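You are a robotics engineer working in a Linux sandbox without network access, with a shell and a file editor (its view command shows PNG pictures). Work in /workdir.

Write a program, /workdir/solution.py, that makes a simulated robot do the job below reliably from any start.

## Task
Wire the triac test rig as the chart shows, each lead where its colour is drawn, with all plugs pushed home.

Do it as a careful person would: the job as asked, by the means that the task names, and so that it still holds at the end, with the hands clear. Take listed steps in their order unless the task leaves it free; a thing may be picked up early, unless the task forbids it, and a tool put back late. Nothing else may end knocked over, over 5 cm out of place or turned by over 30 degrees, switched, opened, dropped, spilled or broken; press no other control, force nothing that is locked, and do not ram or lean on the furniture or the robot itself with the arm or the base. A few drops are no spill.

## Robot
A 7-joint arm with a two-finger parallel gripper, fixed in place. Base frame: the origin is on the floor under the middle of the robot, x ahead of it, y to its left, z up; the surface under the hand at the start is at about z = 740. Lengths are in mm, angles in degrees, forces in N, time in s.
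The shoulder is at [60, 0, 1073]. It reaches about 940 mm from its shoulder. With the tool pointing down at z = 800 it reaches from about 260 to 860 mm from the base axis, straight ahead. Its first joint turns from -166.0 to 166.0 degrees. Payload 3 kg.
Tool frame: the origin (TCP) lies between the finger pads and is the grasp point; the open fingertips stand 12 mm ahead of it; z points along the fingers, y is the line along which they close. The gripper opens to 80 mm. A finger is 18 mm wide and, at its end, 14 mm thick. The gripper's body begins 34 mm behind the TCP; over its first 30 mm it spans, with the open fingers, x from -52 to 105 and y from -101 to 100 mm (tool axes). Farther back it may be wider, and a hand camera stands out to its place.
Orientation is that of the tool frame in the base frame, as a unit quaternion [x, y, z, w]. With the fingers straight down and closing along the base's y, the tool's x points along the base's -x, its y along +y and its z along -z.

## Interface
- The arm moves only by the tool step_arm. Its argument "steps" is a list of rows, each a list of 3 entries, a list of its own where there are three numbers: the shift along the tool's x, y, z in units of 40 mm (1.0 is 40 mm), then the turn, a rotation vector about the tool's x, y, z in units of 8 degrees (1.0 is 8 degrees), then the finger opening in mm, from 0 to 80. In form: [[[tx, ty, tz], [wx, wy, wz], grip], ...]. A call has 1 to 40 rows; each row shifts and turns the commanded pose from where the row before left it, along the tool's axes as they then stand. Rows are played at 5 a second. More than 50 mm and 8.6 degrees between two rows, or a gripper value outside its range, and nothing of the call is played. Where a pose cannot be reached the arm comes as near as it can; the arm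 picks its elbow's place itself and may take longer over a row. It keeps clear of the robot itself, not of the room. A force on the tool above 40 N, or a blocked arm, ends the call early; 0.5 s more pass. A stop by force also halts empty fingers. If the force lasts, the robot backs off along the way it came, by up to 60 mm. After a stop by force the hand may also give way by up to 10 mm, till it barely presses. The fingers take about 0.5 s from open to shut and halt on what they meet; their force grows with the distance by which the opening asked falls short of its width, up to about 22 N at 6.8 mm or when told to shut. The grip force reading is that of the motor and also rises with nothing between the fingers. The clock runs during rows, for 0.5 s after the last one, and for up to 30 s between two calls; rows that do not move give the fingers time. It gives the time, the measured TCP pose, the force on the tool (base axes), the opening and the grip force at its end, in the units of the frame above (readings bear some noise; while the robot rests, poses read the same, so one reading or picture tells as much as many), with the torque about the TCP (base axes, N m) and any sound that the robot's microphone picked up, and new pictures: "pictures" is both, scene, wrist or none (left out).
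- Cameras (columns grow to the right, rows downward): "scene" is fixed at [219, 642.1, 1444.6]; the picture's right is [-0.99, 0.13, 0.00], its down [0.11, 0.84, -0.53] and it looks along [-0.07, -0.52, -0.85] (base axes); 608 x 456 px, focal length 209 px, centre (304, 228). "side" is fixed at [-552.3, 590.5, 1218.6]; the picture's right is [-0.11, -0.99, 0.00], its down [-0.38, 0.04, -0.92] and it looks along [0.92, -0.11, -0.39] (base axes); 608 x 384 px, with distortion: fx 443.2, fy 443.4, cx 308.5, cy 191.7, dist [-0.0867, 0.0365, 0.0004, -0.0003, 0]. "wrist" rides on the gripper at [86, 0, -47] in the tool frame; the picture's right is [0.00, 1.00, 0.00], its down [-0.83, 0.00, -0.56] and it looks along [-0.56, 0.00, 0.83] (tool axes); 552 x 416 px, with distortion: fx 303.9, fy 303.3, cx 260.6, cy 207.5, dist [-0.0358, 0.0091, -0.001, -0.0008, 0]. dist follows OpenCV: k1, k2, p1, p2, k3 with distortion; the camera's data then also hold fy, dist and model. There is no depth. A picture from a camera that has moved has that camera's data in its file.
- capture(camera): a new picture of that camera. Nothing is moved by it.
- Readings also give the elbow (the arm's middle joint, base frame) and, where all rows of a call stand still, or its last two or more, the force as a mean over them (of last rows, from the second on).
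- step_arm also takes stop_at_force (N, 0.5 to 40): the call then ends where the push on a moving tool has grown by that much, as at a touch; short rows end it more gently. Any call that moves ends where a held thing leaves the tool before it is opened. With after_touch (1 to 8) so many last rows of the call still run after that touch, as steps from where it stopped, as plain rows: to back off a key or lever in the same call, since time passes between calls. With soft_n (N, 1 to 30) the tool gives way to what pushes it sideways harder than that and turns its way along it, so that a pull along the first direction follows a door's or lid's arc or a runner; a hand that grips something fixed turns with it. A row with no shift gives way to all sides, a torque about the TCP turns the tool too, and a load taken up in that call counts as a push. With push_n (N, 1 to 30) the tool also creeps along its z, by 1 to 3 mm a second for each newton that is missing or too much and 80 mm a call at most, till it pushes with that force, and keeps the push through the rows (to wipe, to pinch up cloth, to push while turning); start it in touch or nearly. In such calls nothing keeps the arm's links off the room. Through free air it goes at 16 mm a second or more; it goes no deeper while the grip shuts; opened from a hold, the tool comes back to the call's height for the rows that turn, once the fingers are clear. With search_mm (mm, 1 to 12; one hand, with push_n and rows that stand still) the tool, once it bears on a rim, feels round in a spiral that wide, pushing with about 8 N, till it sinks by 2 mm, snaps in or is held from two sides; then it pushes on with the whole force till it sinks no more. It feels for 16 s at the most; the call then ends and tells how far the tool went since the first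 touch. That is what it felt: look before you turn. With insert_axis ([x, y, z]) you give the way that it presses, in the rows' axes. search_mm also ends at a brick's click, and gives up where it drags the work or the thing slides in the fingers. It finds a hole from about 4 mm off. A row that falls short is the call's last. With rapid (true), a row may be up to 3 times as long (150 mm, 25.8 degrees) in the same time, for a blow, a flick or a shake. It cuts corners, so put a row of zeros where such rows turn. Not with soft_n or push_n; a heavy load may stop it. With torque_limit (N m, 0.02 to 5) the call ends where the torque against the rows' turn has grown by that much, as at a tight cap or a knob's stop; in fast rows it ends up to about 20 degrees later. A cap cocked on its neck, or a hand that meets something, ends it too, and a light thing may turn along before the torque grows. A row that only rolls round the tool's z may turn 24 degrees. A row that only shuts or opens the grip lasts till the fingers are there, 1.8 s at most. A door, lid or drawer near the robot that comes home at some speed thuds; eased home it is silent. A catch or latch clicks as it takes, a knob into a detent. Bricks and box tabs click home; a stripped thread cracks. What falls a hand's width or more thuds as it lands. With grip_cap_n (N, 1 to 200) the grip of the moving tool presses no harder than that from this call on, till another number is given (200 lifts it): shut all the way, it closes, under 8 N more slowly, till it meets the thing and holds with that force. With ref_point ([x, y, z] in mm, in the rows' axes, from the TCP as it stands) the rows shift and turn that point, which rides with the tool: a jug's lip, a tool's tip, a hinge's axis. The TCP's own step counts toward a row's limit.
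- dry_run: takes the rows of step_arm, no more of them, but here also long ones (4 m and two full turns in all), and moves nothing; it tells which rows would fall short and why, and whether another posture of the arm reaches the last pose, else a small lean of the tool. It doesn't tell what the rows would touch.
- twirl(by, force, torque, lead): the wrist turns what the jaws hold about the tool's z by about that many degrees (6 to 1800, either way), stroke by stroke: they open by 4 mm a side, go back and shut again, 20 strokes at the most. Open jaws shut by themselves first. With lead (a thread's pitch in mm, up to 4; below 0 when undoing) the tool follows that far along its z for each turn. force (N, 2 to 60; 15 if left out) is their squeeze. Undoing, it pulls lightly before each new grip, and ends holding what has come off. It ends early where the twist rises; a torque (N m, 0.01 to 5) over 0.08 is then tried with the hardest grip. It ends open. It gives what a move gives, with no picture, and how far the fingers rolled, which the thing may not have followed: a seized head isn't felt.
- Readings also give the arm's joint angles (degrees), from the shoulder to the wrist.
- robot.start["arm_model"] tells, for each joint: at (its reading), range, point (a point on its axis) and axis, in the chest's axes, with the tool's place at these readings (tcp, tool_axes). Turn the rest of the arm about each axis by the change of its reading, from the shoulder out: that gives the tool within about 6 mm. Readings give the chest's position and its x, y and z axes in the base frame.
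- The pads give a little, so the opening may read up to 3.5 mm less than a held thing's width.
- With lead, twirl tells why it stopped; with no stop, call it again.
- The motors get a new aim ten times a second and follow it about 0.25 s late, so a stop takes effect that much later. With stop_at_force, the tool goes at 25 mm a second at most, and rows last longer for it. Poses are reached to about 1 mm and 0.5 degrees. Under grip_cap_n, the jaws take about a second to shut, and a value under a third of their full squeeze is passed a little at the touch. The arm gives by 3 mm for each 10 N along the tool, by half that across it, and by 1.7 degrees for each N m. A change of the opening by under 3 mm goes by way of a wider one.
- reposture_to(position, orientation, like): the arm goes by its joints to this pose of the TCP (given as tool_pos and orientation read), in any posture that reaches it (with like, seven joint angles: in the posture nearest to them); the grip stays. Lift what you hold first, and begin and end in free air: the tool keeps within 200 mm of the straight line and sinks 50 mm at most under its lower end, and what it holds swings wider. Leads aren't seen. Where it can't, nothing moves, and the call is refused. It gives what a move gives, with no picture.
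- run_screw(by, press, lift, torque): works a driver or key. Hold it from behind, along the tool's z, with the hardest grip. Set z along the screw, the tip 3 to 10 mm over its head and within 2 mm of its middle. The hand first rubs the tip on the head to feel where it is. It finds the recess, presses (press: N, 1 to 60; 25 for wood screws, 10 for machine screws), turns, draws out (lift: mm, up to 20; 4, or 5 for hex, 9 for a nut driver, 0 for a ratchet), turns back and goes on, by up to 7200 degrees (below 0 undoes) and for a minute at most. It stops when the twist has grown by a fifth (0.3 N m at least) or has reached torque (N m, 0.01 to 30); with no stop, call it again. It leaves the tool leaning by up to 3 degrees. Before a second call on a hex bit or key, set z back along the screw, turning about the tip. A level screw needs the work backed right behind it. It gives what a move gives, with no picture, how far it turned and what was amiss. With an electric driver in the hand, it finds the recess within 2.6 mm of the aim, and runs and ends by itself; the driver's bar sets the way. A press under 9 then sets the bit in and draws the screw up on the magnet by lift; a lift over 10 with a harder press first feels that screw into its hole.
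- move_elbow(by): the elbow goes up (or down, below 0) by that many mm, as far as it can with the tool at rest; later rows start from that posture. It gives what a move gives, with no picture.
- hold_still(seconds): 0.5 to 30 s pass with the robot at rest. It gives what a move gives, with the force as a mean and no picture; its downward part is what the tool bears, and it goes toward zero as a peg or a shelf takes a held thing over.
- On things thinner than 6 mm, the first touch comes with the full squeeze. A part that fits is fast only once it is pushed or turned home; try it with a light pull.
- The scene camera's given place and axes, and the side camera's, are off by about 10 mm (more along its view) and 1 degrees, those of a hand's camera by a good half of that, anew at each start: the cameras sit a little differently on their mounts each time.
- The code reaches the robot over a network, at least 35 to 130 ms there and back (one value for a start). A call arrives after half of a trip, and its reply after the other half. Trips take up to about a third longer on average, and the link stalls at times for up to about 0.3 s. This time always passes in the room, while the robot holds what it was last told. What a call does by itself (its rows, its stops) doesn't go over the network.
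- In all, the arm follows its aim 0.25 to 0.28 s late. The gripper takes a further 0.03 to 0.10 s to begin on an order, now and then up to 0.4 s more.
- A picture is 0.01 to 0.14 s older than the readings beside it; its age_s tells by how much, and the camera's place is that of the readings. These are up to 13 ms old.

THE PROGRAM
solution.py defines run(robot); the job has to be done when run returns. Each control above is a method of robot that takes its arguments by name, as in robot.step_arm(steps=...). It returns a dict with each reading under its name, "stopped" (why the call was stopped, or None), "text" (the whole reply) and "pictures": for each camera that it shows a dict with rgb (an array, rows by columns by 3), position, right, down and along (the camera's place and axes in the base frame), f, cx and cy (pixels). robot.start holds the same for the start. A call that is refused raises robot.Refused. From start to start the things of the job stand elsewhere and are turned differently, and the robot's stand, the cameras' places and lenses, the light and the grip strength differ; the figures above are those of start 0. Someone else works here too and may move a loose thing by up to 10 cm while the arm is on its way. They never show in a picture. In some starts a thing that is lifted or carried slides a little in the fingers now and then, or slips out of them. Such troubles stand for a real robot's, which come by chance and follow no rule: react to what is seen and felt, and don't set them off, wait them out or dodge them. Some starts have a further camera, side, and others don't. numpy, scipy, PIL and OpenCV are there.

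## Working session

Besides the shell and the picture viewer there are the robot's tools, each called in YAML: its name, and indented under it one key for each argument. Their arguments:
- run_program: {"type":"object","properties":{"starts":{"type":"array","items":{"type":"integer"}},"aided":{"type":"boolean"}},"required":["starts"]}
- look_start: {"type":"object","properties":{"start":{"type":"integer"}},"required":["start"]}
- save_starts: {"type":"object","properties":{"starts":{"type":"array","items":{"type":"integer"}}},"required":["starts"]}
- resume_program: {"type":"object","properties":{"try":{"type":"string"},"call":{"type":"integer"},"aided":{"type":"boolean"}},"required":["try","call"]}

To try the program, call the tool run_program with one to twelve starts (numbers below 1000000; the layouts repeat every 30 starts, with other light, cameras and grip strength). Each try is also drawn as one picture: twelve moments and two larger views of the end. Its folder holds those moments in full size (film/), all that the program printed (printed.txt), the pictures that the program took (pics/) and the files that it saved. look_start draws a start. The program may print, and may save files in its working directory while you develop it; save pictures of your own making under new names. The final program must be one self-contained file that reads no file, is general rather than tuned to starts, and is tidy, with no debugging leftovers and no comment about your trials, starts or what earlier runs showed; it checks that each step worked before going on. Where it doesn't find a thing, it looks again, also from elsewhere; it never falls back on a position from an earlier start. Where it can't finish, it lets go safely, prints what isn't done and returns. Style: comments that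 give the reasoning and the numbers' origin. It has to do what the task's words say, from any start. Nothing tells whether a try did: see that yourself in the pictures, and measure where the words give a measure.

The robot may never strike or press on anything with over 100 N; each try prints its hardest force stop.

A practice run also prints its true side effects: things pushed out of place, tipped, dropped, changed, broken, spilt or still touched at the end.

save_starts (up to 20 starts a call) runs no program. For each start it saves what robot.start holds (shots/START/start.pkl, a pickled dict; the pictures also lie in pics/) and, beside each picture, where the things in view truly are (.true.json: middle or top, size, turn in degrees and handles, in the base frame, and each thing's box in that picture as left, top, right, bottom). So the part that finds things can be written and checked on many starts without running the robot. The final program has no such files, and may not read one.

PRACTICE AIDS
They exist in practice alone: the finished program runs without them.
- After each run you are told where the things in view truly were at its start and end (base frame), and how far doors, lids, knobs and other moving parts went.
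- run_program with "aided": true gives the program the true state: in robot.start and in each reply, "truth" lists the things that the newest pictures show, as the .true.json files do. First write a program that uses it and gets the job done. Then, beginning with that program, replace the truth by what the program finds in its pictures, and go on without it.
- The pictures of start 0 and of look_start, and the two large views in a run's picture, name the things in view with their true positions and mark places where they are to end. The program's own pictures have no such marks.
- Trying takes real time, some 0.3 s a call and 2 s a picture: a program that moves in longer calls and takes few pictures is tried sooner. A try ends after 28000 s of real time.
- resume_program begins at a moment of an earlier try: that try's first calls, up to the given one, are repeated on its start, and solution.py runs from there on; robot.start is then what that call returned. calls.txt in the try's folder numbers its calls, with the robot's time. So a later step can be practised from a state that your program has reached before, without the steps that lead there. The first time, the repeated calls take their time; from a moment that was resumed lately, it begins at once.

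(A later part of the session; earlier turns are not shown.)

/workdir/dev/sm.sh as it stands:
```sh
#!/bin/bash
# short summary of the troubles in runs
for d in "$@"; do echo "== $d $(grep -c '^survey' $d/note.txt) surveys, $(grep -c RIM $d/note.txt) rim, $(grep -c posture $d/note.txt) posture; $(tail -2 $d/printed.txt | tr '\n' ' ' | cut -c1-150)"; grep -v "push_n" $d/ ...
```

```bash
cd /workdir; cat src/f_job.py
```

```text
# ------------------------------------------------------------------------------------ the job

OVER_BOXES = 105.0      # TCP height at which the fingertips clear the boxes and all cables
CARRY_Z = 75.0          # high enough to pass over seated plugs
ARCH_Z = 220.0          # a cable that stands up between its two plugs stays under this
HANG_Z = 460.0          # a lead is 400 mm long from pin to pin, so from here it hangs clear
SNAG = 8.0              # a free lead pulls with under 1 N, and the force readings wander by 2 N


def hanging_over(x, y):
    """Tool pose at which a lead held by one plug hangs over (x, y); it droops behind the hand."""
    return np.array([x, y + 50.0, HANG_Z]), tool_axes(0, 25)


class Job:
    def __init__(self, robot):
        self.arm = Arm(robot)
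        self.wiring = []            # the colour for each socket
        self.taken = set()          # sockets whose plug is home
        self.bench = None           # the newest survey
        self.seen_home = set()      # sockets in which the last check showed the plug home
        self.misses = [np.zeros(3)]     # where plugs came to sit, from where they were expected
        self.setbacks = collections.Counter()       # how often a lead had to be laid out anew
        self.failures = []          # where holds have failed since the last lead was finished

    def open_sockets(self, colour):
        return [k for k, c in enumerate(self.wiring) if c == colour and k not in self.taken]

    def half_wired(self, colour):
        return len(self.open_sockets(colour)) == 1

    def hopeless(self, plug):
        """A hold may fail once by chance; after that, another is tried."""
        return sum(np.linalg.norm(plug.centre - point) < 20.0 for point in self.failures) > 1

    # ---- getting about

    def rise(self):
        """The poses that take the hand up, out from between cables, along its fingers."""
        pos, axes = self.arm.pos, self.arm.axes
        if pos[2] > OVER_BOXES - 10:
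            return []
        return [(pos + axes[:, 2] * (OVER_BOXES - pos[2]) / axes[2, 2], axes)]

    def travel(self, *poses):
        for _ in range(3):
            if self.arm.move(*self.rise(), *poses):
                return
        raise GiveUp('the arm is blocked')

    def mind_posture(self):
        """The arm lets its elbow drift aside, till the first joint runs out: bring it back."""
        arm = self.arm
        if abs(arm.reply['joint angles'][0] - arm.azimuth) > 25.0:
            note('  posture', np.array(arm.reply['joint angles']), arm.azimuth)  # DEV
            self.travel((np.array([0.0, -190.0, 300.0]), tool_axes(0, 10)))     # well clear of all
            arm.centre_elbow()
            note('       ->', np.array(arm.reply['joint angles']), arm.azimuth, arm.pos)  # DEV

    def look_from(self, poses):
        """A picture from the first of the poses that the arm can take, or None."""
        self.arm.grip = 0.0         # shut fingers hide the least
        for pos, axes in poses:
            if in_reach(self.arm.frame, pos, axes) and hand_clear(pos, axes, 80.0, self.taken):
                self.travel((pos, axes))
                return self.arm.sight()
        return None

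    def look_down_at(self, points, distance):
        """Pictures of the points, each as steep as the arm's reach allows, the nearer end first."""
        self.mind_posture()
        if abs(points[-1][0] - self.arm.pos[0]) < abs(points[0][0] - self.arm.pos[0]):
            points = points[::-1]
        sights = [self.look_from(looking_at(point, 0, tilt, distance) for tilt in range(-18, 25, 6))
                  for point in points]
        return [sight for sight in sights if sight]

    # ---- rig and chart

    def find_rig(self):
        """Find the rig, then calibrate the hand camera on its sockets."""
        arm = self.arm
        arm.grip = 80.0
        views = [View(picture) for picture in arm.robot.start['pictures'].values()]
        for x, y, z in ((0, -170, 220), (0, -220, 260), (90, -190, 240), (-90, -190, 240)):
            arm.frame = guess_rig(views)
            self.travel((np.array([x, y, z], float), tool_axes(0, 15)))
            views.append(arm.raw_view())
            found = find_socket_row(views[-1].seen_in(arm.frame))
            if found:
                break
        else:
            raise GiveUp('the rig was not found')
        sightings = [(views[-1], found)]
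        arm.frame, arm.mount, misfit = adjust(sightings, arm.frame, arm.mount)
        # Different headings, tilts and distances tell the camera's error from the rig's place.
        poses = [(np.array([60.0, -110.0, 310.0]), tool_axes(0, 28))]
        poses += [looking_at([x, 0, SOCKET_Z], *pose) for x, *pose in (
            (-170, 35, 15, 210), (-150, 0, 15, 170), (0, -35, 10, 190), (60, 35, 0, 170),
            (190, 0, 15, 150), (190, -35, 10, 200))]
        poses += [looking_at([150, -120, 0], 0, -15, 300)]
        views = []
        for pose in poses:
            self.travel(pose)
            views.append(arm.raw_view())
            found = spot_sockets(views[-1].seen_in(arm.frame, arm.mount), 15)
            if found:
                sightings.append((views[-1], found))
                arm.frame, arm.mount, misfit = adjust(sightings, arm.frame, arm.mount)
        note('rig', arm.frame.origin, arm.frame.turn, arm.mount, misfit, len(sightings))  # DEV
        if misfit > 0.6 or len(sightings) < 5:
            raise GiveUp('the sockets could not be measured')
        return views[0]

    def read_wiring(self, view):
        arm = self.arm
        for x, y in ((-60, -110), (0, -70), (120, -130), (0, -150), (0, 0)):
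            self.wiring = read_chart(view.seen_in(arm.frame, arm.mount))
            note('chart', self.wiring and ''.join(c[0] if c != 'black' else 'k' for c in self.wiring))  # DEV
            if self.wiring:
                return
            self.travel((np.array([x, y, 320.0]), tool_axes(0, 28)))
            view = arm.raw_view()
        raise GiveUp('the chart could not be read')

    # ---- looking at leads

    def survey(self):
        """The loose plugs of each lead that is not wired yet."""
        sights = []
        # Two pictures take in the bench. Where a lead shows no plug, look from nearer as well.
        for xs, y, distance in (((-150, 150), -108, 330), ((-230, -80, 80, 230), -100, 240)):
            sights += self.look_down_at([(x, y, 0) for x in xs], distance)
            if not sights:
                raise GiveUp('the bench is out of reach')
            self.bench = Bench(sights)
            plugs = {colour: self.bench.plugs(colour) for colour in LEADS if self.open_sockets(colour)}
            if all(plugs.values()):
                break
        note_survey(self, sum(plugs.values(), []))  # DEV
        return plugs

    def inspect(self, plug, within=25.0):
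        """Look at a plug or a stretch from above, left and right: (it, its clutter), or None."""
        find = find_stretches if isinstance(plug, Stretch) else find_plugs
        sights, mates = [], []
        self.mind_posture()
        for aside, tilts, ahead in ((0, (-15, -8, 0, 8, 16), 10), (65, (8, 16, 24), -10),
                                    (-65, (8, 16, 24), -10)):
            heading = np.clip(plug.heading, -30, 30)
            point = plug.centre + aside * direction(heading + 90) + ahead * direction(heading)
            sight = self.look_from(looking_at(point, turn * heading, tilt, distance)
                                   for distance in (175, 200) for turn in (1, 0) for tilt in tilts)
            if sight is None:
                continue
            if not sights:
                gaps = {p: np.linalg.norm(p.centre - plug.centre) for p in find(sight, plug.colour)}
                if min(gaps.values(), default=np.inf) > within:
                    note_sights('gone', [sight], plug)  # DEV
                    return None
                plug, *others = sorted(gaps, key=gaps.get)
                mates = others if find is find_plugs else []
            sights.append(sight)
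        if len(sights) < 2:
            return None
        plug = max((fit_lying(sights, start) for start in (plug, sound_height(sights, plug))),
                   key=lambda fitted: fitted.fit)
        note('  seen', type(plug).__name__, plug.colour, plug.centre, plug.heading, plug.pitch, plug.fit, len(sights))  # DEV
        if plug.fit < 0.5:
            note_sights('badfit', sights, plug)  # DEV
            return None
        # The pictures tell height and pitch to about this; within it, the thing lies flat.
        if plug.centre[2] < plug.radius + 1.5 and plug.pitch < 3.5:
            plug.centre[2], plug.axis = plug.radius, direction(plug.heading)
        return plug, Clutter(sights, plug, mates)

    def check_sockets(self):
        """Look which sockets are taken, and push home the plugs that stand out."""
        sights = self.look_down_at([(x, -45, SOCKET_Z) for x in (-215, -75, 75, 215)], 240)
        # From here an empty socket matches its pattern to over 0.7. Seen end on, a black plug
        # can match as well, so the pictures vote.
        empty = [k for sight in sights for k, _ in spot_sockets(sight.view, 2, 0.67)]
        self.seen_home = set()
        log = []  # DEV
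        for socket, colour in enumerate(self.wiring):
            fits = [plug for plug in (fit_seated(sight, socket, colour) for sight in sights) if plug]
            log.append('%d:' % socket + '/'.join('%.1f' % p.centre[1] for p in fits))  # DEV
            if len(fits) > empty.count(socket):
                self.taken.add(socket)
                y = np.median([plug.centre[1] for plug in fits])
                if y > SEATED_Y - 2.5:      # the fits scatter by 2 mm
                    self.seen_home.add(socket)
                else:
                    self.push_home(seated_plug(colour, socket, y))
            elif socket in empty:
                self.taken.discard(socket)
        note('check', 'empty', sorted(set(empty)), ' '.join(log)); note_sights('check', sights, seated_plug('red', 0))  # DEV

    # ---- handling

    def release(self, opening):
        self.arm.set_grip(opening)
        self.travel()

    def rise_clear(self):
        """Take the open hand so high that no cable stands between its fingers or rides on them."""
        self.arm.move(*self.rise(), (self.arm.pos * [1, 1, 0] + ARCH_Z * Z, self.arm.axes), step=20.0)

    def feel_down(self, grasp, higher=0.0):
        """Go down to a hold until something is touched; the bench is hard, so creep at the end."""
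        return all(self.arm.move((grasp.tcp(higher + rest), grasp.axes), step=step, stop_at_force=4.0)
                   for rest, step in ((4.0, 3.0), (0.0, 0.6)))

    def pick(self, grasp):
        """Take hold of a lead; False, with the hand open and raised, if that failed."""
        arm = self.arm
        arm.grip = grasp.opening
        self.travel((grasp.tcp(OVER_BOXES - 15 - grasp.lift), grasp.axes))
        # 21 mm up, the fingertips are still over whatever lies beside the hold.
        down = (arm.move((grasp.tcp(44.0), grasp.axes), step=25.0)
                and arm.settle(grasp.tcp(21.0), grasp.axes, 1.0))
        if down and not self.feel_down(grasp):
            down = arm.pos[2] < grasp.tcp(4.5)[2]       # a flat cable under a finger does no harm
            note('  touched', arm.pos - grasp.tcp())  # DEV
            if grasp.lift > 0:
                arm.shift(0.5 * Z)
        if down:
            arm.set_grip(0.0)
            note('  picked', arm.pos - grasp.tcp(), arm.opening, arm.force)  # DEV
            if self.holds(grasp):
                return True
        note('  PICK FAILED', arm.pos - grasp.tcp())  # DEV
        self.failures.append(grasp.point)
        self.release(grasp.opening)
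        return False

    def holds(self, grasp):
        """The pads give by up to 3.4 mm; a cable caught beside a barrel adds 3 mm or more."""
        return grasp.width - 3.4 < self.arm.opening < grasp.width + 1.2

    def held(self, plug, grasp):
        """The plug in the tool frame: centred and squared up, with the height and pitch it had."""
        axis = direction(grasp.heading, plug.pitch)
        centre = grasp.point - (grasp.point - plug.centre) @ plug.axis * axis
        return plug.moved((centre - self.arm.pos) @ self.arm.axes * [1, 0, 1], axis @ self.arm.axes)

    def lift_off(self):
        """The poses that take what the hand holds off the bench."""
        pos = self.arm.pos
        return [(np.array([pos[0], pos[1] - 8.0, CARRY_Z]), self.arm.axes)] if pos[2] < CARRY_Z else []

    def draw_ahead(self):
        """The poses that take the held plug off the bench toward its pin, short of the boxes.

        Its cable then slides out under one that lies across it, instead of lifting that."""
        arm = self.arm
        ahead, spot = direction(heading_of(-arm.axes[:, 0])), arm.pos * [1, 1, 0]
        for reach in (80.0, 60.0, 40.0, 20.0):
            pos = spot + reach * ahead + (CARRY_Z + 15.0) * Z
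            if (-260.0 < pos[1] < -55.0 and in_reach(arm.frame, pos, arm.axes)
                    and hand_clear(pos, arm.axes, arm.opening, self.taken)):
                return [(spot + max(arm.pos[2], 45.0) * Z, arm.axes), (pos, arm.axes)]
        return self.lift_off()

    def hang(self, lift):
        """Lift the held lead, by way of these poses, till it hangs free of all others.

        Leads may lie woven through each other, and plugged in like that they would stay linked."""
        arm = self.arm
        start = lift[-1][0] if lift else arm.pos
        x = np.clip(start[0], -270, 270)
        top = next((pose for pose in (hanging_over(x * k, -140.0) for k in np.linspace(1, 0, 20))
                    if in_reach(arm.frame, *pose)), hanging_over(0.0, -200.0))
        half_way = (start + top[0]) / 2, tool_axes(0, 12)
        return arm.move(*lift, half_way, top, step=20.0, stop_at_force=SNAG)

    def lay_mate(self, socket, place):
        """If the held lead's other plug is loose, lay it at place and go on toward socket."""
        if place is None or not self.hang(self.draw_ahead()):
            return place is None
        over, axes = hanging_over(place[0], place[1] + PIN[1])
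        # Drawn backward as it touches down, the plug falls over with its pin toward the boxes.
        flat = over + [0, -120.0, -190.0]
        bow = np.array([(place[0] + SOCKET_X[socket]) / 2, place[1] - 20.0, 160.0])
        return (self.arm.move((over, axes), step=20.0)
                and self.arm.move((over - 45 * Z, axes), (flat, tool_axes(0, 14)), step=15.0)
                and self.arm.move((bow, tool_axes(0, 10)), step=20.0))

    def plug_in(self, held, grasp, socket):
        """Carry the held plug (given in the tool frame) to its socket and push it home."""
        arm = self.arm
        axes = tool_axes(0, np.degrees(np.arctan2(held.axis[2], -held.axis[0])))
        touching = socket_place(socket) - PIN[1] * Y - axes @ held.centre
        # What is left of the camera's error is the same for all plugs, so aim off by it.
        mouth = touching + np.median(self.misses, 0)
        ready = mouth - 20.0 * Y
        over = np.array([ready[0], ready[1] - 25.0, CARRY_Z])
        if not (arm.move(*self.lift_off(), (over, axes), (ready - 12.0 * Y, axes), (ready, axes),
                         step=15.0, stop_at_force=SNAG)
                and self.holds(grasp) and arm.settle(ready, axes, 2.5)):
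            note('  CARRY FAILED')  # DEV
            return False
        note_hand(self, 'ready')  # DEV
        if not self.insert(mouth, axes):
            note_hand(self, 'nosnap')  # DEV
            arm.move((ready, axes), step=5.0)
            return False
        self.misses.append((arm.pos - touching) * [1, 0, 1])
        self.release(22.0)
        self.taken.add(socket)
        return True

    def insert(self, mouth, axes):
        """Push in the held plug, whose pin meets the socket with the tool at mouth, till it snaps."""
        arm = self.arm
        arm.snapped = False
        home = SEATED_Y + PIN[1]

        def depth():
            return arm.pos[1] - mouth[1]

        # Each short move, all in one direction, takes out the error that the last one left.
        entered = all(arm.move((mouth + y * Y, axes), step=2.5, stop_at_force=6.0)
                      for y in (-11.0, -4.0, 8.0))
        if not entered and depth() < 4.5: note('  RIM', arm.pos - mouth)  # DEV
        # On the rim, feel for the hole. After an earlier touch the plug is not where it was
        # taken, and the search would twist it out of the fingers.
        if not entered and -3.0 < depth() < 4.5:
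            arm.play([STILL + [0.0]] * 2, push_n=8.0, search_mm=5.0,
                     insert_axis=(arm.axes.T @ Y).tolist())
        # The aim lies beyond home because the arm gives; a pin that is a little askew needs more.
        for force in (15.0, 25.0):
            if 3.0 < depth() < home + 3.0 and arm.opening > BARREL[2] and not arm.snapped:
                if force > 20: note('  SECOND PUSH', arm.pos - mouth - home * Y)  # DEV
                arm.shift((home + 14.0 - depth()) * Y, step=2.0, stop_at_force=force)
        note('  pushed', arm.pos - mouth - home * Y, arm.snapped, arm.force, np.median(self.misses, 0))  # DEV
        return arm.snapped

    def push_home(self, plug):
        grasp = seated_grasp(plug, self.arm.frame)
        note('  push home', plug.colour, plug.centre)  # DEV
        if self.pick(grasp):
            self.arm.shift((SEATED_Y - plug.centre[1] + 10.0) * Y, step=2.0, stop_at_force=15.0)
            self.release(grasp.opening)

    def spare_place(self, colour, mate):
        """A bare place near the hand, for a plug whose mate lies at mate or is in its socket."""
        if mate is None:
            mate = next(socket_place(k) for k in self.taken if self.wiring[k] == colour)
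        return self.bench.bare_place(colour, lambda x: slack_cost(np.abs(x - mate[0]))
                                     + np.abs(x - self.arm.pos[0]) / 100, self.failures)[1]

    def put_down(self, grasp, place):
        """Lay what the hand still holds at place, and let go.

        A lead that has snagged goes back to where it lay, which takes the strain off it."""
        arm = self.arm
        # A plug that has swung round in the fingers reaches up to 35 mm below them.
        goal, height = Grasp(place, 0.0, min(grasp.tilt, TILTS[0]), 2.0, 30.0, grasp.width), 42.0
        if arm.holding and not arm.stopped:
            arm.move(*self.lift_off(), (goal.tcp(height), goal.axes), step=20.0, stop_at_force=SNAG)
        if arm.stopped and grasp.point[1] < SEATED_Y - 10:      # but not back into a socket
            goal, height = grasp, 14.0
            self.failures += [grasp.point] * (2 if arm.holding else 1)      # a snag is no chance
        note('  put down', 'back' * (goal is grasp), goal.point, arm.opening)  # DEV
        for opening in (goal.opening, 50.0, 75.0):
            if arm.holding:
                arm.move((goal.tcp(height), goal.axes), step=20.0)
                self.feel_down(goal, 2.0)
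            arm.set_grip(opening)
            self.rise_clear()
            arm.set_grip(0.0)       # this tells whether the lead has come along
            if not arm.holding:
                return
            note('  STILL HELD', arm.opening)  # DEV
        raise GiveUp('a lead does not come off the hand')

    # ---- one lead

    def plan_lead(self, colour):
        """The socket to use next, and the place where the other plug is to wait, if it is loose.

        That place is on the side of its own socket, so that the cable need not cross itself."""
        sockets, plans = self.open_sockets(colour), []
        if len(sockets) == 1:
            return sockets[0], None
        reach = np.repeat([in_reach(self.arm.frame, *hanging_over(x, -110.0)) for x in PLAN_X[::20]], 20)
        for first, second in itertools.permutations(sockets):
            cost, place = self.bench.bare_place(colour, lambda x: 20 * ~reach + slack_cost(
                (x - SOCKET_X[first]) * np.sign(second - first)), self.failures)
            plans.append((cost, first, place))
        return min(plans, key=lambda plan: plan[0])[1:]

    def deliver(self, held, grasp, socket, place):
        """Plug in the held plug; if its mate is loose, lay that at place and plug it in next."""
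        if not (self.lay_mate(socket, place) and self.plug_in(held, grasp, socket)):
            self.put_down(grasp, self.spare_place(held.colour, place))
            return False
        # A plug that hung from the hand comes to lie up to 60 mm from where it was aimed.
        return place is None or bool(self.fit_loose([Plug(held.colour, place, Y)], 90.0))

    def move_aside(self, colour, grasp):
        """Lay a plug on a bare place and plug it in from there.

        A loose lead is lifted free first: carried over a cable that it passes under, it would knot."""
        self.survey()
        socket, mate = self.plan_lead(colour)
        if not self.pick(grasp):
            return False
        self.lay_mate(socket, mate)
        place = self.spare_place(colour, mate)
        self.put_down(grasp, place)
        return bool(self.fit_loose([Plug(colour, place, Y)], 40.0, may_move=False))

    def fit_loose(self, plugs, within=25.0, may_move=True):
        """Wire a lead, beginning with one of these plugs. None if none can be taken where it lies."""
        cramped = []
        note('try', [(p.colour, p.centre[:2], round(p.heading)) for p in plugs])  # DEV
        for plug, clutter in filter(None, (self.inspect(plug, within) for plug in plugs)):
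            socket, place = self.plan_lead(plug.colour)
            grasp = plugging_grasp(plug, socket, clutter, self.arm.frame, self.taken)
            if grasp: note_grasp(clutter, plug, grasp, 'socket', socket, 'place', place)  # DEV
            if grasp:
                return self.pick(grasp) and self.deliver(self.held(plug, grasp), grasp, socket, place)
            cramped.append((plug, clutter))
        # Held by the very fingertips a plug would slide when pushed, so that only serves to move it.
        for plug, clutter in cramped:
            grasp = may_move and moving_grasp(plug, clutter, self.arm.frame, self.taken,
                                              on_top=self.half_wired(plug.colour))
            note_grasp(clutter, plug, grasp or None, 'MOVE')  # DEV
            if grasp:
                return self.move_aside(plug.colour, grasp)
        return None

    def unplug(self, colour):
        """Pull out the one plug of a lead that is in: (it in the tool frame, the hold), or None."""
        socket = next(k for k in self.taken if self.wiring[k] == colour)
        note('REFIT', colour)  # DEV
        plug = seated_plug(colour, socket)
        grasp = seated_grasp(plug, self.arm.frame)
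        if not self.pick(grasp):
            return None
        held = self.held(plug, grasp)
        if not (self.arm.shift(-35.0 * Y, step=3.0) and self.holds(grasp)):
            self.release(grasp.opening)
            return None
        self.taken.remove(socket)
        return held, grasp

    def pick_cable(self, colour):
        """Take a lead by its cable, trying the four barest stretches: the hold, or None."""
        tried = []
        for stretch in self.bench.stretches(colour):
            if (len(tried) < 4 and not self.hopeless(stretch)
                    and all(np.linalg.norm(stretch.centre - point) > 25.0 for point in tried)):
                tried.append(stretch.centre)
                seen = self.inspect(stretch)
                grasp = seen and cable_grasp(*seen, self.arm.frame, self.taken)
                if seen: note_grasp(seen[1], seen[0], grasp)  # DEV
                if grasp and self.pick(grasp):
                    return grasp
        return None

    def draw_out(self, colour, grasp):
        """Draw out a lead that is held by its cable; if it is loose, lay it along the bench's front."""
        if self.half_wired(colour):
            self.put_down(grasp, self.spare_place(colour, None))
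            return
        # Wired leads reach to y = -180 and the bench ends at -288. Laid from left to right, the
        # plugs point to the left, which is the way that the last joint turns farther.
        crowd = self.bench.crowd_of_others(colour)[(PLAN_Y > -245) & (PLAN_Y < -195)].mean(0)
        left = min(range(-260, -39, 20), key=lambda x: crowd[(PLAN_X > x) & (PLAN_X < x + 230)].sum())
        axes = tool_axes(0, 10)
        if self.hang(self.lift_off()):
            self.arm.move((np.array([left, -205.0, HANG_Z - 20]), axes),
                          (np.array([left + 280.0, -220.0, CARRY_Z]), axes), step=15.0)
        self.put_down(grasp, np.array([left + 310.0, -225.0, CABLE_RADIUS]))

    def wire_lead(self, colour, plugs):
        """One attempt at a lead: by a plug or, where none can be taken, by laying it out anew."""
        done = self.fit_loose([plug for plug in plugs if not self.hopeless(plug)])
        if done is not None:
            return done
        self.setbacks[colour] += 1
        if self.half_wired(colour):
            self.failures += [plug.centre for plug in plugs]    # so that it is not laid there again
            hold = self.unplug(colour)
            if hold:
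                return self.deliver(*hold, *self.plan_lead(colour))
        note('DRAW OUT', colour)  # DEV
        grasp = self.pick_cable(colour)
        if grasp is None:
            self.failures.clear()       # nothing else is left, so try those holds again
            return False
        self.draw_out(colour, grasp)
        return self.fit_loose([plug for plug in self.survey()[colour] if not self.hopeless(plug)])

    def next_lead(self, plugs):
        """A lead that is half wired comes first, and those that gave trouble come last."""
        for colour in plugs:
            if self.half_wired(colour):
                return colour
        order = self.bench.order({c: found for c, found in plugs.items() if found}, self.wiring)
        note('order', order, dict(self.setbacks))  # DEV
        return min(order + tuple(c for c in plugs if c not in order), key=self.setbacks.__getitem__)

    # ---- all leads

    def wire(self):
        self.read_wiring(self.find_rig())
        checks = 0
        for _ in range(30):         # six rounds would do without mishaps
            if len(self.taken) < len(SOCKET_X):
                plugs = self.survey()
                colour = self.next_lead(plugs)
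                if self.wire_lead(colour, plugs[colour]):
                    self.failures.clear()
                else:
                    self.check_sockets()
            elif checks < 3 and len(self.seen_home) < len(SOCKET_X):
                checks += 1
                self.check_sockets()

    def let_go(self):
        """Set down whatever the hand holds, and take the hand out from between the leads."""
        arm = self.arm
        if arm.holding:
            arm.shift((FINGER_TIP + 6.0 - arm.pos[2]) * Z, step=3.0, stop_at_force=4.0)
            arm.set_grip(30.0)
        if self.wiring:
            self.rise_clear()

    def report(self):
        if not self.wiring:
            print('Not done: no lead is wired.')
        elif len(self.seen_home) == len(SOCKET_X):
            print('Done: all twelve plugs were seen home in their sockets.')
        else:
            for socket, colour in enumerate(self.wiring):
                if socket not in self.seen_home:
                    state = 'was not seen home' if socket in self.taken else 'is not plugged in'
                    print(f'Not done: the {colour} plug of socket {socket + 1} {state}.')
        print('t', self.arm.reply['time'])  # DEV


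def run(robot):
    job = Job(robot)
    try:
        job.wire()
    except (GiveUp, robot.Refused) as reason:
        print('Stopped:', reason)
        job.let_go()
    job.report()
```

```bash
cd /workdir; cat src/a_geom.py src/b_rig.py src/e_arm.py
```

```text
"""Wire the triac test rig as its chart shows.

The row of sockets gives a frame for the rig and calibrates the hand camera, which then reads the
chart and finds the plugs by their colour. Each lead is lifted by one plug till it hangs free of
the others; its second plug is laid on a bare place, and both are pushed in till they snap home.
A lead whose plugs cannot be taken where they lie is first laid out anew. At the end the camera
checks every socket. Lengths are in mm, angles in degrees, forces in N.
"""
import collections
import contextlib
import copy
import functools
import itertools

import cv2
import numpy as np
from scipy.ndimage import median_filter
from scipy.optimize import least_squares, linear_sum_assignment
from scipy.spatial.transform import Rotation

X, Y, Z = np.eye(3)

# The rig, as measured in calibrated hand-camera pictures. Rig frame: origin on the bench under
# the middle of the row of sockets, x to the right, y into the boxes, z up.
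BENCH_Z = 740.0                  # base frame; a first guess from the task's text
SOCKET_X = np.cumsum([0, 40, 66, 40, 66, 40, 66, 40, 40, 40, 66, 40]) - 272.0
SOCKET_Z = 34.0
BOX_HALF_ROW, BOX_DEPTH, BOX_HEIGHT = 298.0, 110.0, 70.0
# Middle, width and (log R/G, log B/G) of the tops of supply, lamp load, jig and trigger unit.
BOX_TOPS = [(-146, 92, (0.0, 0.08)), (-40, 92, (0.72, -0.28)),
            (106, 172, (-0.42, 0.30)), (252, 92, (-0.38, -0.42))]


class GiveUp(Exception):
    """The job cannot go on."""


def unit(v):
    return v / np.linalg.norm(v, axis=-1, keepdims=True)


def wrap(angle):
    return (angle + 180.0) % 360.0 - 180.0


def direction(heading, pitch=0.0):
    """Unit vector; heading 0 points at the boxes, positive headings to the left."""
    h, p = np.radians(heading), np.radians(pitch)
    return np.array([-np.sin(h) * np.cos(p), np.cos(h) * np.cos(p), np.sin(p)])


def heading_of(v):
    return np.degrees(np.arctan2(-v[0], v[1]))


def tool_axes(heading, tilt):
    """Fingers down and leaning ahead by tilt, closing across the heading, camera behind."""
    z = direction(heading, tilt - 90.0)
    y = direction(heading + 90.0)
    return np.array([np.cross(y, z), y, z]).T


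def grid(origin, u, v, us, vs):
    """Points origin + a u + b v; a runs along the columns, b along the rows."""
    return origin + us[None, :, None] * u + vs[:, None, None] * v


def peak(scores):
    """Best score and its (column, row), refined by a parabola through its neighbours."""
    r, c = np.unravel_index(scores.argmax(), scores.shape)
    place = []
    for line, i in ((scores[r], c), (scores[:, c], r)):
        bend = line[i - 1] - 2 * line[i] + line[i + 1] if 0 < i < len(line) - 1 else 0.0
        place.append(i + (0.5 * (line[i - 1] - line[i + 1]) / bend if bend < 0 else 0.0))
    return scores[r, c], np.array(place)


class Frame:
    """A level frame inside the base frame."""

    def __init__(self, origin=(0.0, 0.0, 0.0), turn=0.0):
        self.origin, self.turn = np.array(origin, float), turn
        self.axes = Rotation.from_euler('z', turn, degrees=True).as_matrix()

    def inward(self, p):
        return (np.asarray(p, float) - self.origin) @ self.axes

    def outward(self, p):
        return self.origin + np.asarray(p, float) @ self.axes.T


class View:
    """A picture with its camera's lens, place and axes (columns: right, down, along)."""

    def __init__(self, picture):
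        self.rgb = np.asarray(picture['rgb'])
        self.pos = np.array(picture['position'], float)
        axes = np.array([picture[k] for k in ('right', 'down', 'along')], float).T
        self.axes = Rotation.from_matrix(axes).as_matrix()
        self.focal = np.array([picture['f'], picture.get('fy', picture['f'])], float)
        self.centre = np.array([picture['cx'], picture['cy']]) - 0.5   # to pixel middles
        self.dist = np.array(picture.get('dist', np.zeros(5)), float)

    def seen_in(self, frame, mount=np.zeros(6)):
        """The same view in another frame, with the camera's mounting error taken out."""
        view = copy.copy(self)
        view.pos = frame.inward(self.pos + self.axes @ mount[:3])
        view.axes = (frame.axes.T @ self.axes
                     @ Rotation.from_rotvec(np.radians(mount[3:])).as_matrix())
        return view

    def project(self, points):
        """Pixels of points; those behind or far beside the camera land outside the picture."""
        q = (points - self.pos) @ self.axes
        n = q[..., :2] / np.maximum(q[..., 2:], 1e-3)
        x, y = n[..., 0], n[..., 1]
        r2 = np.minimum(x * x + y * y, 4.0)
        k1, k2, p1, p2, k3 = self.dist
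        gain = 1 + r2 * (k1 + r2 * (k2 + r2 * k3))
        bent = np.stack([x * gain + 2 * p1 * x * y + p2 * (r2 + 2 * x * x),
                         y * gain + p1 * (r2 + 2 * y * y) + 2 * p2 * x * y], -1)
        return np.clip(bent * self.focal + self.centre, -9999, 9999)

    def shows(self, points, margin=0):
        px = self.project(points)
        return ((px >= margin) & (px < np.array(self.rgb.shape[1::-1]) - margin)).all(-1)

    def sample(self, points, image=None):
        """The picture, or an image of its size, at a grid of points; 0 outside it."""
        px = self.project(points).astype(np.float32)
        image = self.rgb if image is None else image
        return cv2.remap(image, px[..., 0], px[..., 1], cv2.INTER_LINEAR)

    def grey(self):
        return self.rgb.astype(np.float32).mean(-1)


def chroma(rgb):
    """(log R/G, log B/G): blind to shade, and a colour cast only shifts it."""
    log = np.log(np.asarray(rgb, np.float32) + 4.0)
    return log[..., [0, 2]] - log[..., 1:2]


# ---------------------------------------------------------------------------- finding the rig

def guess_rig(views):
    """Rig frame, to some 30 mm and 10 degrees, from the colours of the boxes' tops."""
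    cell = 8.0
    span = np.arange(-1200.0, 1201.0, cell)
    plane = grid(Z * (BENCH_Z + BOX_HEIGHT), X, Y, span, span)
    likeness = np.zeros(plane.shape[:2] + (len(BOX_TOPS),), np.float32)
    for view in views:
        seen, shown = chroma(view.sample(plane)), view.shows(plane)
        for k, (_, _, colour) in enumerate(BOX_TOPS):
            likeness[..., k] += shown * np.exp(-((seen - colour) ** 2).sum(-1) / (2 * 0.17 ** 2))
    likeness /= len(views)
    middle, best = (len(span) - 1) / 2, (0.0, None)
    for turn in np.arange(-180.0, 180.0, 3.0):
        turned = cv2.warpAffine(likeness, cv2.getRotationMatrix2D((middle, middle), turn, 1),
                                plane.shape[:2])
        # A product, so that all four tops have to be there; the sockets face the robot.
        score = (span > 250)[:, None] * 1.0
        for k, (x, width, _) in enumerate(BOX_TOPS):
            mean = cv2.blur(turned[..., k], (int(width / cell) | 1, int(BOX_DEPTH / cell) | 1))
            score = score * (0.03 + np.roll(mean, (-round(BOX_DEPTH / 2 / cell),
                                                   -round(x / cell)), (0, 1)))
        row, column = np.unravel_index(score.argmax(), score.shape)
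        if score[row, column] > best[0]:
            origin = Frame(turn=turn).outward([span[column], span[row], BENCH_Z])
            best = (score[row, column], Frame(origin, turn))
    return best[1]


def ring_match(image, cell):
    """Likeness to a socket: pale rings of radius 7.6 and 2.75 mm with dark metal between."""
    span = np.arange(-round(8.5 / cell), round(8.5 / cell) + 1) * cell
    r = np.hypot(*np.meshgrid(span, span))
    pattern = np.exp(-((r - 7.6) / 0.8) ** 2) + 0.6 * np.exp(-((r - 2.75) / 0.7) ** 2)
    score = cv2.matchTemplate(image, pattern.astype(np.float32), cv2.TM_CCOEFF_NORMED,
                              mask=(r < 8.4).astype(np.float32))
    return np.where(np.abs(score) <= 1.0, score, 0.0)


def find_socket_row(view):
    """(socket, pixel) of the sockets in a picture whose rig frame is only a guess."""
    grey = view.grey()
    xs, ys, zs = np.arange(-400, 400, 0.5), np.arange(-120, 120, 1.0), np.arange(-17, 18) * 0.5
    score = np.array([ring_match(view.sample(grid(Y * y + Z * SOCKET_Z, X, Z, xs, zs), grey),
                                 0.5)[0] for y in ys])
    rows, columns = np.nonzero((score > 0.6) & (score == cv2.dilate(score, np.ones((15, 31)))))
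    rings = np.c_[xs[17 + columns], ys[rows], np.full(len(rows), SOCKET_Z)]
    # Try two rings as two sockets far apart. The camera's mounting error scales the row by up
    # to a tenth. The row has stretches of four sockets that look alike, so ask for eight.
    best = []
    for left, right in itertools.permutations(rings, 2):
        for i, j in itertools.product(range(3), range(9, 12)):
            along = (right - left) / (SOCKET_X[j] - SOCKET_X[i])
            if abs(np.linalg.norm(along) - 1) < 0.1 and abs(along[1]) < 0.4 * along[0]:
                row = left + (SOCKET_X - SOCKET_X[i])[:, None] * along
                gaps = np.linalg.norm(row[:, None] - rings, axis=-1)
                found = [(k, view.project(rings[g.argmin()])) for k, g in enumerate(gaps)
                         if g.min() < 4]
                best = max(best, found, key=len)
    return best if len(best) >= 8 else []


def socket_place(k):
    return np.array([SOCKET_X[k], 0.0, SOCKET_Z])


def spot_sockets(view, reach, least=0.78):
    """(socket, pixel) of each empty socket that is seen within reach mm of where it is expected."""
    cell, grey, found = 0.25, view.grey(), []
    span = np.arange(-round((8.5 + reach) / cell), round((8.5 + reach) / cell) + 1) * cell
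    for k in range(len(SOCKET_X)):
        score = ring_match(view.sample(grid(socket_place(k), X, Z, span, span), grey), cell)
        match, place = peak(score)
        dx, dz = (place - (len(score) - 1) / 2) * cell
        point = socket_place(k) + dx * X + dz * Z
        if match > least and view.shows(point, 14):
            found.append((k, view.project(point)))
    return found


def adjust(sightings, frame, mount):
    """Fit the rig frame and the hand camera's mounting error to all sockets seen so far.

    Returns both, and the median misfit in pixels."""
    def misfit(p):
        rig = Frame(p[:3], p[3])
        return np.concatenate([(view.seen_in(rig, p[4:]).project(
            np.array([socket_place(k) for k, _ in found])) - [px for _, px in found]).ravel()
            for view, found in sightings])

    def cost(p):
        # Rings are found to 0.3 px; the task gives the mounting error as about 5 mm, 0.6 degrees.
        return np.r_[misfit(p) / 0.3, p[4:7] / 7.0, p[7:] / 0.7, (p[2] - BENCH_Z) / 5.0]

    p = least_squares(cost, np.r_[frame.origin, frame.turn, mount], loss='soft_l1',
                      x_scale='jac').x
    return Frame(p[:3], p[3]), p[4:], np.median(np.abs(misfit(p)))


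# ------------------------------------------------------------------------------------ the arm

CAMERA_AT = np.array([86.0, 0.0, -47.0])        # tool frame, from the task's text
CAMERA_ALONG = np.array([-0.56, 0.0, 0.83])
STILL = [[0.0, 0.0, 0.0], [0.0, 0.0, 0.0]]


class Arm:
    """Moves the tool and takes hand-camera pictures, all in the rig frame."""

    def __init__(self, robot):
        self.robot, self.reply = robot, robot.start
        self.frame, self.mount = Frame(), np.zeros(6)
        self.grip = 40.0
        self.snapped = False

    @property
    def pos(self):
        return self.frame.inward(self.reply['tool_pos'])

    @property
    def axes(self):
        return self.frame.axes.T @ Rotation.from_quat(self.reply['orientation']).as_matrix()

    @property
    def opening(self):
        return self.reply['opening']

    @property  # DEV
    def force(self):  # DEV
        return np.array(self.reply.get('mean force', self.reply['ft_force'])) @ self.frame.axes  # DEV
    @property
    def holding(self):
        """Shut on nothing the opening reads 0.2 mm at most, and on a cable 1.2 or more."""
        return self.grip == 0.0 and self.opening > 0.6

    @property
    def stopped(self):
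        return bool(self.reply['stopped'])

    @property
    def azimuth(self):
        """The direction from the shoulder to the tool, as the first joint reads it."""
        x, y, _ = np.array(self.reply['tool_pos']) - SHOULDER
        return np.degrees(np.arctan2(y, x))

    def rows(self, poses, steps):
        """Rows that go straight from the measured pose through poses, steps mm at a time."""
        rows, pos, axes = [], self.pos, self.axes
        for (goal, goal_axes), step in zip(poses, np.broadcast_to(steps, len(poses))):
            turn = Rotation.from_matrix(axes.T @ goal_axes).as_rotvec()
            n = 1 + int(max(np.linalg.norm(goal - pos) / step, np.degrees(np.linalg.norm(turn)) / 7))
            for _ in range(n):
                rows.append([(axes.T @ (goal - pos) / n / 40).tolist(),
                             (np.degrees(turn) / n / 8).tolist(), self.grip])
                axes = axes @ Rotation.from_rotvec(turn / n).as_matrix()
            pos = goal
        return rows

    def play(self, rows, **options):
        """Play rows; False if the robot stopped them early."""
        for first in range(0, len(rows), 40):
            self.reply = self.robot.step_arm(steps=rows[first:first + 40], **options)
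            self.snapped |= 'snap' in self.reply['text']
            note_reply(self, options)  # DEV
            if self.stopped:
                return False
        return True

    def move(self, *poses, step=40.0, **options):
        return self.play(self.rows(poses, step), **options)

    def shift(self, by, step=40.0, **options):
        return self.move((self.pos + by, self.axes), step=step, **options)

    def settle(self, pos, axes, within):
        """A long move ends up to 4 mm off, a short one about 1 mm: so correct it."""
        for _ in range(3):
            turn = np.degrees(Rotation.from_matrix(self.axes.T @ axes).magnitude())
            if np.linalg.norm(self.pos - pos) < within and turn < 1.0:
                break
            if not self.move((pos, axes), step=15.0):
                return False
        return np.linalg.norm(self.pos - pos) < 3.0

    def set_grip(self, opening):
        self.grip = float(opening)
        self.play([STILL + [self.grip]] * 2)

    def centre_elbow(self):
        """With the tool at heading 0, take the posture that has the whole arm in one plane."""
        roll = wrap(self.azimuth - self.frame.turn - 90.0)
        with contextlib.suppress(self.robot.Refused):       # then the present one has to do
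            self.reply = self.robot.reposture_to(
                position=list(self.reply['tool_pos']), orientation=list(self.reply['orientation']),
                like=[self.azimuth, -10.0, 0.0, 135.0, 0.0, 45.0, roll])

    def raw_view(self):
        return View(self.robot.capture(camera='wrist')['pictures']['wrist'])

    def sight(self):
        return Sight(self.raw_view().seen_in(self.frame, self.mount), self.pos, self.axes, self.opening)


def looking_at(point, heading, tilt, distance):
    """Tool pose that has point in the middle of the hand camera's picture."""
    axes = tool_axes(heading, tilt)
    return np.array(point, float) - axes @ (CAMERA_AT + distance * CAMERA_ALONG), axes
```

```bash
cd /workdir; W=140 bash dev/sm.sh runs/021_start125 runs/021_start129 runs/021_start134; for s in 125 129 134; do echo == $s; grep -n '40 N\|above' runs/021_start$s/moves.txt | cut -c1-260; cat runs/021_start$s/printed.txt | tail -5; done
```

```text
== runs/021_start125 8 surveys, 2 rim, 1 posture; Done: all twelve plugs were seen home in their sockets. t 829.6 
77: grasp along 4 skew 0 tilt 0 open 24 w 12 lift 4.3 cost 2.0 MOVE
82: put down [-247. -150. 6.] 11.2
102: grasp None MOVE
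104:DRAW OUT black
108: t=647.7 [ 115.5 -156.3 11.6] F[ 1.5 -0.6 8.8] op 14.4 [] stopped in row 1: the force on the tool passed its limit at 40 N (the readings
110: PICK FAILED [-1. -0.3 0.6]
115: put down [ 50. -225. 2.] 2.3
== runs/021_start129 8 surveys, 0 rim, 1 posture; Done: all twelve plugs were seen home in their sockets. t 831.1 
60: grasp None MOVE
62: grasp None MOVE
64:DRAW OUT yellow
68: t=380.8 [ 83.3 -261.6 12.5] F[-0.5 -0.8 3.3] op 2.0 [] stopped in row 1: the force on the tool passed its limit at 40 N (the readings ar
70: put down [ 50. -225. 2.] 2.0
86: SECOND PUSH [-0.2 -4.8 -0.3]
110: grasp None MOVE
112:DRAW OUT orange
118: put down [ 50. -225. 2.] 1.6
== runs/021_start134 8 surveys, 2 rim, 2 posture; Done: all twelve plugs were seen home in their sockets. t 748.5 
15: grasp along -12 skew 36 tilt 0 open 40 w 12 lift 4.3 cost 6.5 MOVE
20: put down [ -50. -100. 6.] 11.2
71: t=406.6 [ 122.8 -104.8 13.7] F[ 0.1 -3.6 8.2] op 20.8 [] stopped in row 1: the force on the tool passed its limit at 40 N (the readings 
73: PICK FAILED [ 0.8 -0.6 -0.6]
92: SECOND PUSH [-0. -6.7 -0.7]
94: t=521.7 [-127.4 -11. 70. ] F[-0.2 -0.4 -0.1] op 22.3 [] stopped in row 2: the force on the tool passed its limit at 40 N (the readings a
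== 125
253:      t=647.7 [ 115.5 -156.3   11.6] F[ 1.5 -0.6  8.8] op 14.4 q[42, 36, 8, 121, -13, 24, 26] [] stopped in row 1: the force on the tool passed its limit at 40 N (the readings are from after the stop); the commanded pose is now the measured one []
Done: all twelve plugs were seen home in their sockets.
t 829.6
== 129
146:      t=380.8 [  83.3 -261.6   12.5] F[-0.5 -0.8  3.3] op 2.0 q[63, 23, -3, 150, 9, 7, 20] [] stopped in row 1: the force on the tool passed its limit at 40 N (the readings are from after the stop); the commanded pose is now the measured one []
Done: all twelve plugs were seen home in their sockets.
t 831.1
== 134
158:      t=406.6 [ 122.8 -104.8   13.7] F[ 0.1 -3.6  8.2] op 20.8 q[58, 32, -3, 135, -14, 4, 29] [] stopped in row 1: the force on the tool passed its limit at 40 N (the readings are from after the stop); the commanded pose is now the measured one []
206:      t=521.7 [-127.4  -11.    70. ] F[-0.2 -0.4 -0.1] op 22.3 q[69, 44, 8, 97, -19, 32, 44] [] stopped in row 2: the force on the tool passed its limit at 40 N (the readings are from after the stop); the commanded pose is now the measured one []
Done: all twelve plugs were seen home in their sockets.
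t 748.5
```

```bash
cd /workdir; sed -n 248,256p runs/021_start125/moves.txt | cut -c1-170; sed -n 102,116p runs/021_start125/note.txt | cut -c1-170; echo; sed -n 141,149p runs/021_start129/moves.txt | cut -c1-170; sed -n 64,71p runs/021_start129/note.txt | cut -c1-170;echo; sed -n 153,160p runs/021_start134/moves.txt | cut -c1-170; sed -n 66,76p runs/021_start134/note.txt | cut -c1-170; echo; sed -n 198,209p runs/021_start134/moves.txt | cut -c1-170; sed -n 86,96p runs/021_start134/note.txt | cut -c1-170
```

```text
      t=641.2 [ 118.  -156.4   33. ] F[-0.4  0.1 -0.2] op 19.9 q[41, 33, 9, 122, -12, 25, 26] [] None []
      t=642.0 [ 115.9 -155.8   31.1] F[-0.2  0.5 -0.6] op 19.9 q[41, 34, 9, 122, -12, 25, 26] [] None []
      t=642.7 [ 116.5 -155.7   31.2] F[0.7 0.3 0.2] op 19.9 q[40, 34, 10, 122, -12, 25, 25] [] None []
      t=644.5 [ 117.8 -155.9   16. ] F[-0.2 -0.9  1. ] op 19.9 q[41, 36, 8, 121, -13, 24, 26] ['stop_at_force'] None []
      t=646.9 [ 115.8 -155.5   11.4] F[0.  2.5 2.3] op 19.9 q[42, 36, 8, 121, -13, 23, 27] ['stop_at_force'] None []
      t=647.7 [ 115.5 -156.3   11.6] F[ 1.5 -0.6  8.8] op 14.4 q[42, 36, 8, 121, -13, 24, 26] [] stopped in row 1: the force on the tool passed its limit at 40 N (the rea
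      t=648.7 [ 115.4 -155.9   11.3] F[-0.1  0.   0.1] op 20.6 q[42, 36, 8, 121, -13, 24, 26] [] None []
      t=649.8 [ 116.4 -155.3  104.7] F[-0.4 -0.9  1. ] op 20.6 q[39, 24, 12, 124, -9, 33, 24] [] None []
      t=651.2 [ 159.1 -223.8  102. ] F[0.1 0.2 0. ] op 0.0 q[32, 20, 14, 128, -3, 47, 13] [] None []
  seen Plug black [ 125.6 -104.9    5.9] -9.12 -2.61 0.86 3
  grasp None MOVE
    [pic 29 grasp]
DRAW OUT black
  seen Stretch black [ 117.5 -151.2    4.3] -11.37 1.64 0.76 3
  grasp along -5 skew 0 tilt 0 open 20 w 4 lift -1.0 cost 0.8
    [pic 30 grasp]
      t=647.7 [ 115.5 -156.3   11.6] F[ 1.5 -0.6  8.8] op 14.4 q[42, 36, 8, 121, -13, 24, 26] [] stopped in row 1: the force on the tool passed its limit at 40 N (the rea
  picked [-1.  -0.3  0.6] 14.4 [ 1.5 -0.6  8.8]
  PICK FAILED [-1.  -0.3  0.6]
  seen Stretch black [ 156.2 -247.2    1.4] -11.85 -2.18 0.72 3
  grasp along 0 skew 0 tilt 0 open 20 w 4 lift -1.0 cost 0.1
    [pic 31 grasp]
  picked [0.1 1.2 1. ] 2.4 [-0.1  0.1 -0. ]
  put down  [  50. -225.    2.] 2.3

      t=374.3 [  85.3 -262.3   55.6] F[-0.1 -0.1  0.3] op 20.0 q[65, 15, -6, 152, 6, 13, 22] [] None []
      t=375.3 [  84.3 -261.5   30.9] F[-0.1  0.  -0.3] op 20.0 q[64, 20, -4, 151, 8, 10, 21] [] None []
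      t=376.1 [  83.9 -262.1   32.6] F[ 0.6 -0.1 -0.8] op 20.0 q[63, 19, -4, 151, 9, 9, 20] [] None []
      t=378.0 [  84.5 -262.1   15. ] F[-0.  -0.3 -0.3] op 20.0 q[63, 23, -3, 150, 9, 7, 20] ['stop_at_force'] None []
      t=380.0 [  83.5 -261.7   11.7] F[ 0.4 -0.8  1.2] op 20.0 q[63, 23, -3, 150, 9, 7, 20] ['stop_at_force'] None []
      t=380.8 [  83.3 -261.6   12.5] F[-0.5 -0.8  3.3] op 2.0 q[63, 23, -3, 150, 9, 7, 20] [] stopped in row 1: the force on the tool passed its limit at 40 N (the readin
      t=401.9 [ 84.7 -91.5 458.7] F[ 0.5 -0.2 -0.6] op 2.0 q[66, -10, -10, 119, -8, 46, 15] ['stop_at_force'] None []
      t=410.5 [-126.1 -212.2  264.1] F[-0.1 -0.1 -0.6] op 2.0 q[70, 1, 9, 130, -9, 41, 41] [] None []
      t=414.3 [  17.5 -219.2   76.7] F[0.2 0.4 0.1] op 2.0 q[67, 16, -4, 147, -14, 7, 32] [] None []
DRAW OUT yellow
  seen Stretch yellow [  83.9 -262.1    2.1] -13.76 0.86 0.84 3
  grasp along 0 skew 0 tilt 0 open 20 w 4 lift -1.0 cost 0.2
    [pic 19 grasp]
      t=380.8 [  83.3 -261.6   12.5] F[-0.5 -0.8  3.3] op 2.0 q[63, 23, -3, 150, 9, 7, 20] [] stopped in row 1: the force on the tool passed its limit at 40 N (the readin
  picked [-0.6  0.5  1.5] 2.0 [-0.5 -0.8  3.3]
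  put down  [  50. -225.    2.] 2.0
survey t=433 yel(-128,-204,75) yel(11,-170,110) bla(127,-100,20) bla(172,-84,20) ora(364,-28,-17) taken 6

      t=399.8 [ 121.4 -109.2   35.5] F[ 0.6 -0.5 -0.6] op 24.0 q[57, 28, -2, 137, -13, 6, 28] [] None []
      t=400.6 [ 121.3 -107.1   34.2] F[ 0.1 -0.8 -0.5] op 24.0 q[58, 28, -3, 137, -14, 6, 29] [] None []
      t=401.3 [ 121.4 -107.3   35.8] F[-0.4  0.1  0.1] op 24.0 q[58, 28, -3, 137, -14, 6, 29] [] None []
      t=403.3 [ 122.  -104.6   19.9] F[-0.1 -0.2 -0.2] op 24.0 q[58, 31, -3, 136, -14, 4, 29] ['stop_at_force'] None []
      t=405.8 [ 122.4 -104.7   13.8] F[-1.  -1.7  1.7] op 23.7 q[58, 32, -3, 135, -14, 4, 29] ['stop_at_force'] None []
      t=406.6 [ 122.8 -104.8   13.7] F[ 0.1 -3.6  8.2] op 20.8 q[58, 32, -3, 135, -14, 4, 29] [] stopped in row 1: the force on the tool passed its limit at 40 N (the rea
      t=407.5 [ 122.9 -104.8   13.7] F[-0.1 -0.2  0.3] op 23.9 q[58, 32, -3, 135, -14, 4, 29] [] None []
      t=408.7 [ 120.4 -119.3  105.1] F[-0.2 -0.4  0. ] op 24.0 q[56, 15, 0, 142, -12, 14, 27] [] None []
    [pic 18 survey]
order ('black', 'orange', 'white') {}
try [('black', array([ 122.4, -101. ]), -5), ('black', array([167.5, -96.8]), -12)]
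  seen Plug black [122.4 -98.7   6. ] -4.61 -1.63 0.89 3
  grasp along -4 skew 0 tilt 10 open 24 w 12 lift 1.0 cost 0.0 socket 7 place [ -61. -150.    6.]
    [pic 19 grasp]
      t=406.6 [ 122.8 -104.8   13.7] F[ 0.1 -3.6  8.2] op 20.8 q[58, 32, -3, 135, -14, 4, 29] [] stopped in row 1: the force on the tool passed its limit at 40 N (the rea
  picked [ 0.8 -0.6 -0.6] 20.8 [ 0.1 -3.6  8.2]
  PICK FAILED [ 0.8 -0.6 -0.6]
check empty [3, 7, 8, 9, 10, 11] 0:-15.4/-16.7 1:-16.3/-16.6 2:-15.3/-15.1 3: 4:-15.2/-15.6/-15.9 5:-15.0/-15.2/-15.5 6:-14.3/-15.1/-14.9 7: 8: 9: 10: 11:
    [pic 20 check]

      t=499.2 [ -25.3 -168.3   13.6] F[-0.3 -0.1  0. ] op 11.5 q[37, 37, 31, 130, -41, 22, -54] [] None []
      t=509.8 [-126.3  -54.    38. ] F[ 1.   0.6 -1.1] op 11.5 q[71, 43, 6, 105, -21, 26, 48] ['stop_at_force'] None []
      t=511.5 [-128.   -45.5   38.9] F[-0.   1.  -0.5] op 11.5 q[71, 44, 6, 103, -21, 26, 48] ['stop_at_force'] None []
      t=512.7 [-127.3  -38.6   39.7] F[ 0.1 -0.2  0. ] op 11.5 q[71, 44, 6, 101, -20, 28, 47] ['stop_at_force'] None []
      t=514.6 [-127.1  -27.9   37.9] F[ 0.2 -0.6 -0.5] op 11.5 q[70, 46, 6, 99, -20, 29, 46] ['stop_at_force'] stopped in row 5: the force on the tool changed by as much 
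      t=516.3 [-127.4  -23.3   38.2] F[-1.2  2.9 -0.3] op 11.5 q[70, 46, 6, 98, -20, 30, 46] ['stop_at_force'] stopped in row 6: the force on the tool changed by as much 
      t=519.0 [-127.6  -10.7   37.1] F[  5.9 -18.7   0.7] op 11.4 q[69, 48, 7, 95, -20, 31, 45] ['stop_at_force'] None ['heard: snap']
      t=520.6 [-127.5  -10.8   37.1] F[-0.2  0.2  0. ] op 22.3 q[69, 48, 7, 95, -20, 31, 45] [] None []
      t=521.7 [-127.4  -11.    70. ] F[-0.2 -0.4 -0.1] op 22.3 q[69, 44, 8, 97, -19, 32, 44] [] stopped in row 2: the force on the tool passed its limit at 40 N (the read
      t=522.4 [-128.6  -17.8  103.2] F[-0.4 -0.1 -0.5] op 22.3 q[68, 39, 9, 99, -18, 34, 44] [] None []
      t=524.0 [-148.4 -132.   246.8] F[ 0.1 -1.  -0.3] op 0.0 q[62, 26, 21, 96, 2, 74, 37] [] None []
      t=526.4 [ 148.5 -129.1  244.7] F[ 0.1 -0.5 -0.6] op 0.0 q[42, 7, 11, 120, 2, 71, 8] [] None []
  pushed [-0.2 -0.6 -0.3] True [ 0.6 -2.4  1. ] [-1.3  0.  -0.8]
try [('black', array([ -61., -150.]), 0)]
  seen Plug black [ -27.2 -168.4    7.6] 86.1 -6.15 0.87 3
  grasp along -1 skew 24 tilt 4 open 33 w 12 lift 1.0 cost 3.8 socket 3 place None
    [pic 24 grasp]
  picked [0.5 0.1 0.1] 11.5 [-0.3 -0.1  0. ]
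    [pic 25 ready]
  SECOND PUSH [-0.  -6.7 -0.7]
  pushed [-0.2  5.9 -1.8] True [  5.9 -18.7   0.7] [-1.4  0.  -0.8]
      t=521.7 [-127.4  -11.    70. ] F[-0.2 -0.4 -0.1] op 22.3 q[69, 44, 8, 97, -19, 32, 44] [] stopped in row 2: the force on the tool passed its limit at 40 N (the read
survey t=526 whi(-97,-182,37) whi(-12,-137,15) ora(234,-112,-11) ora(281,-120,-11) taken 8
```

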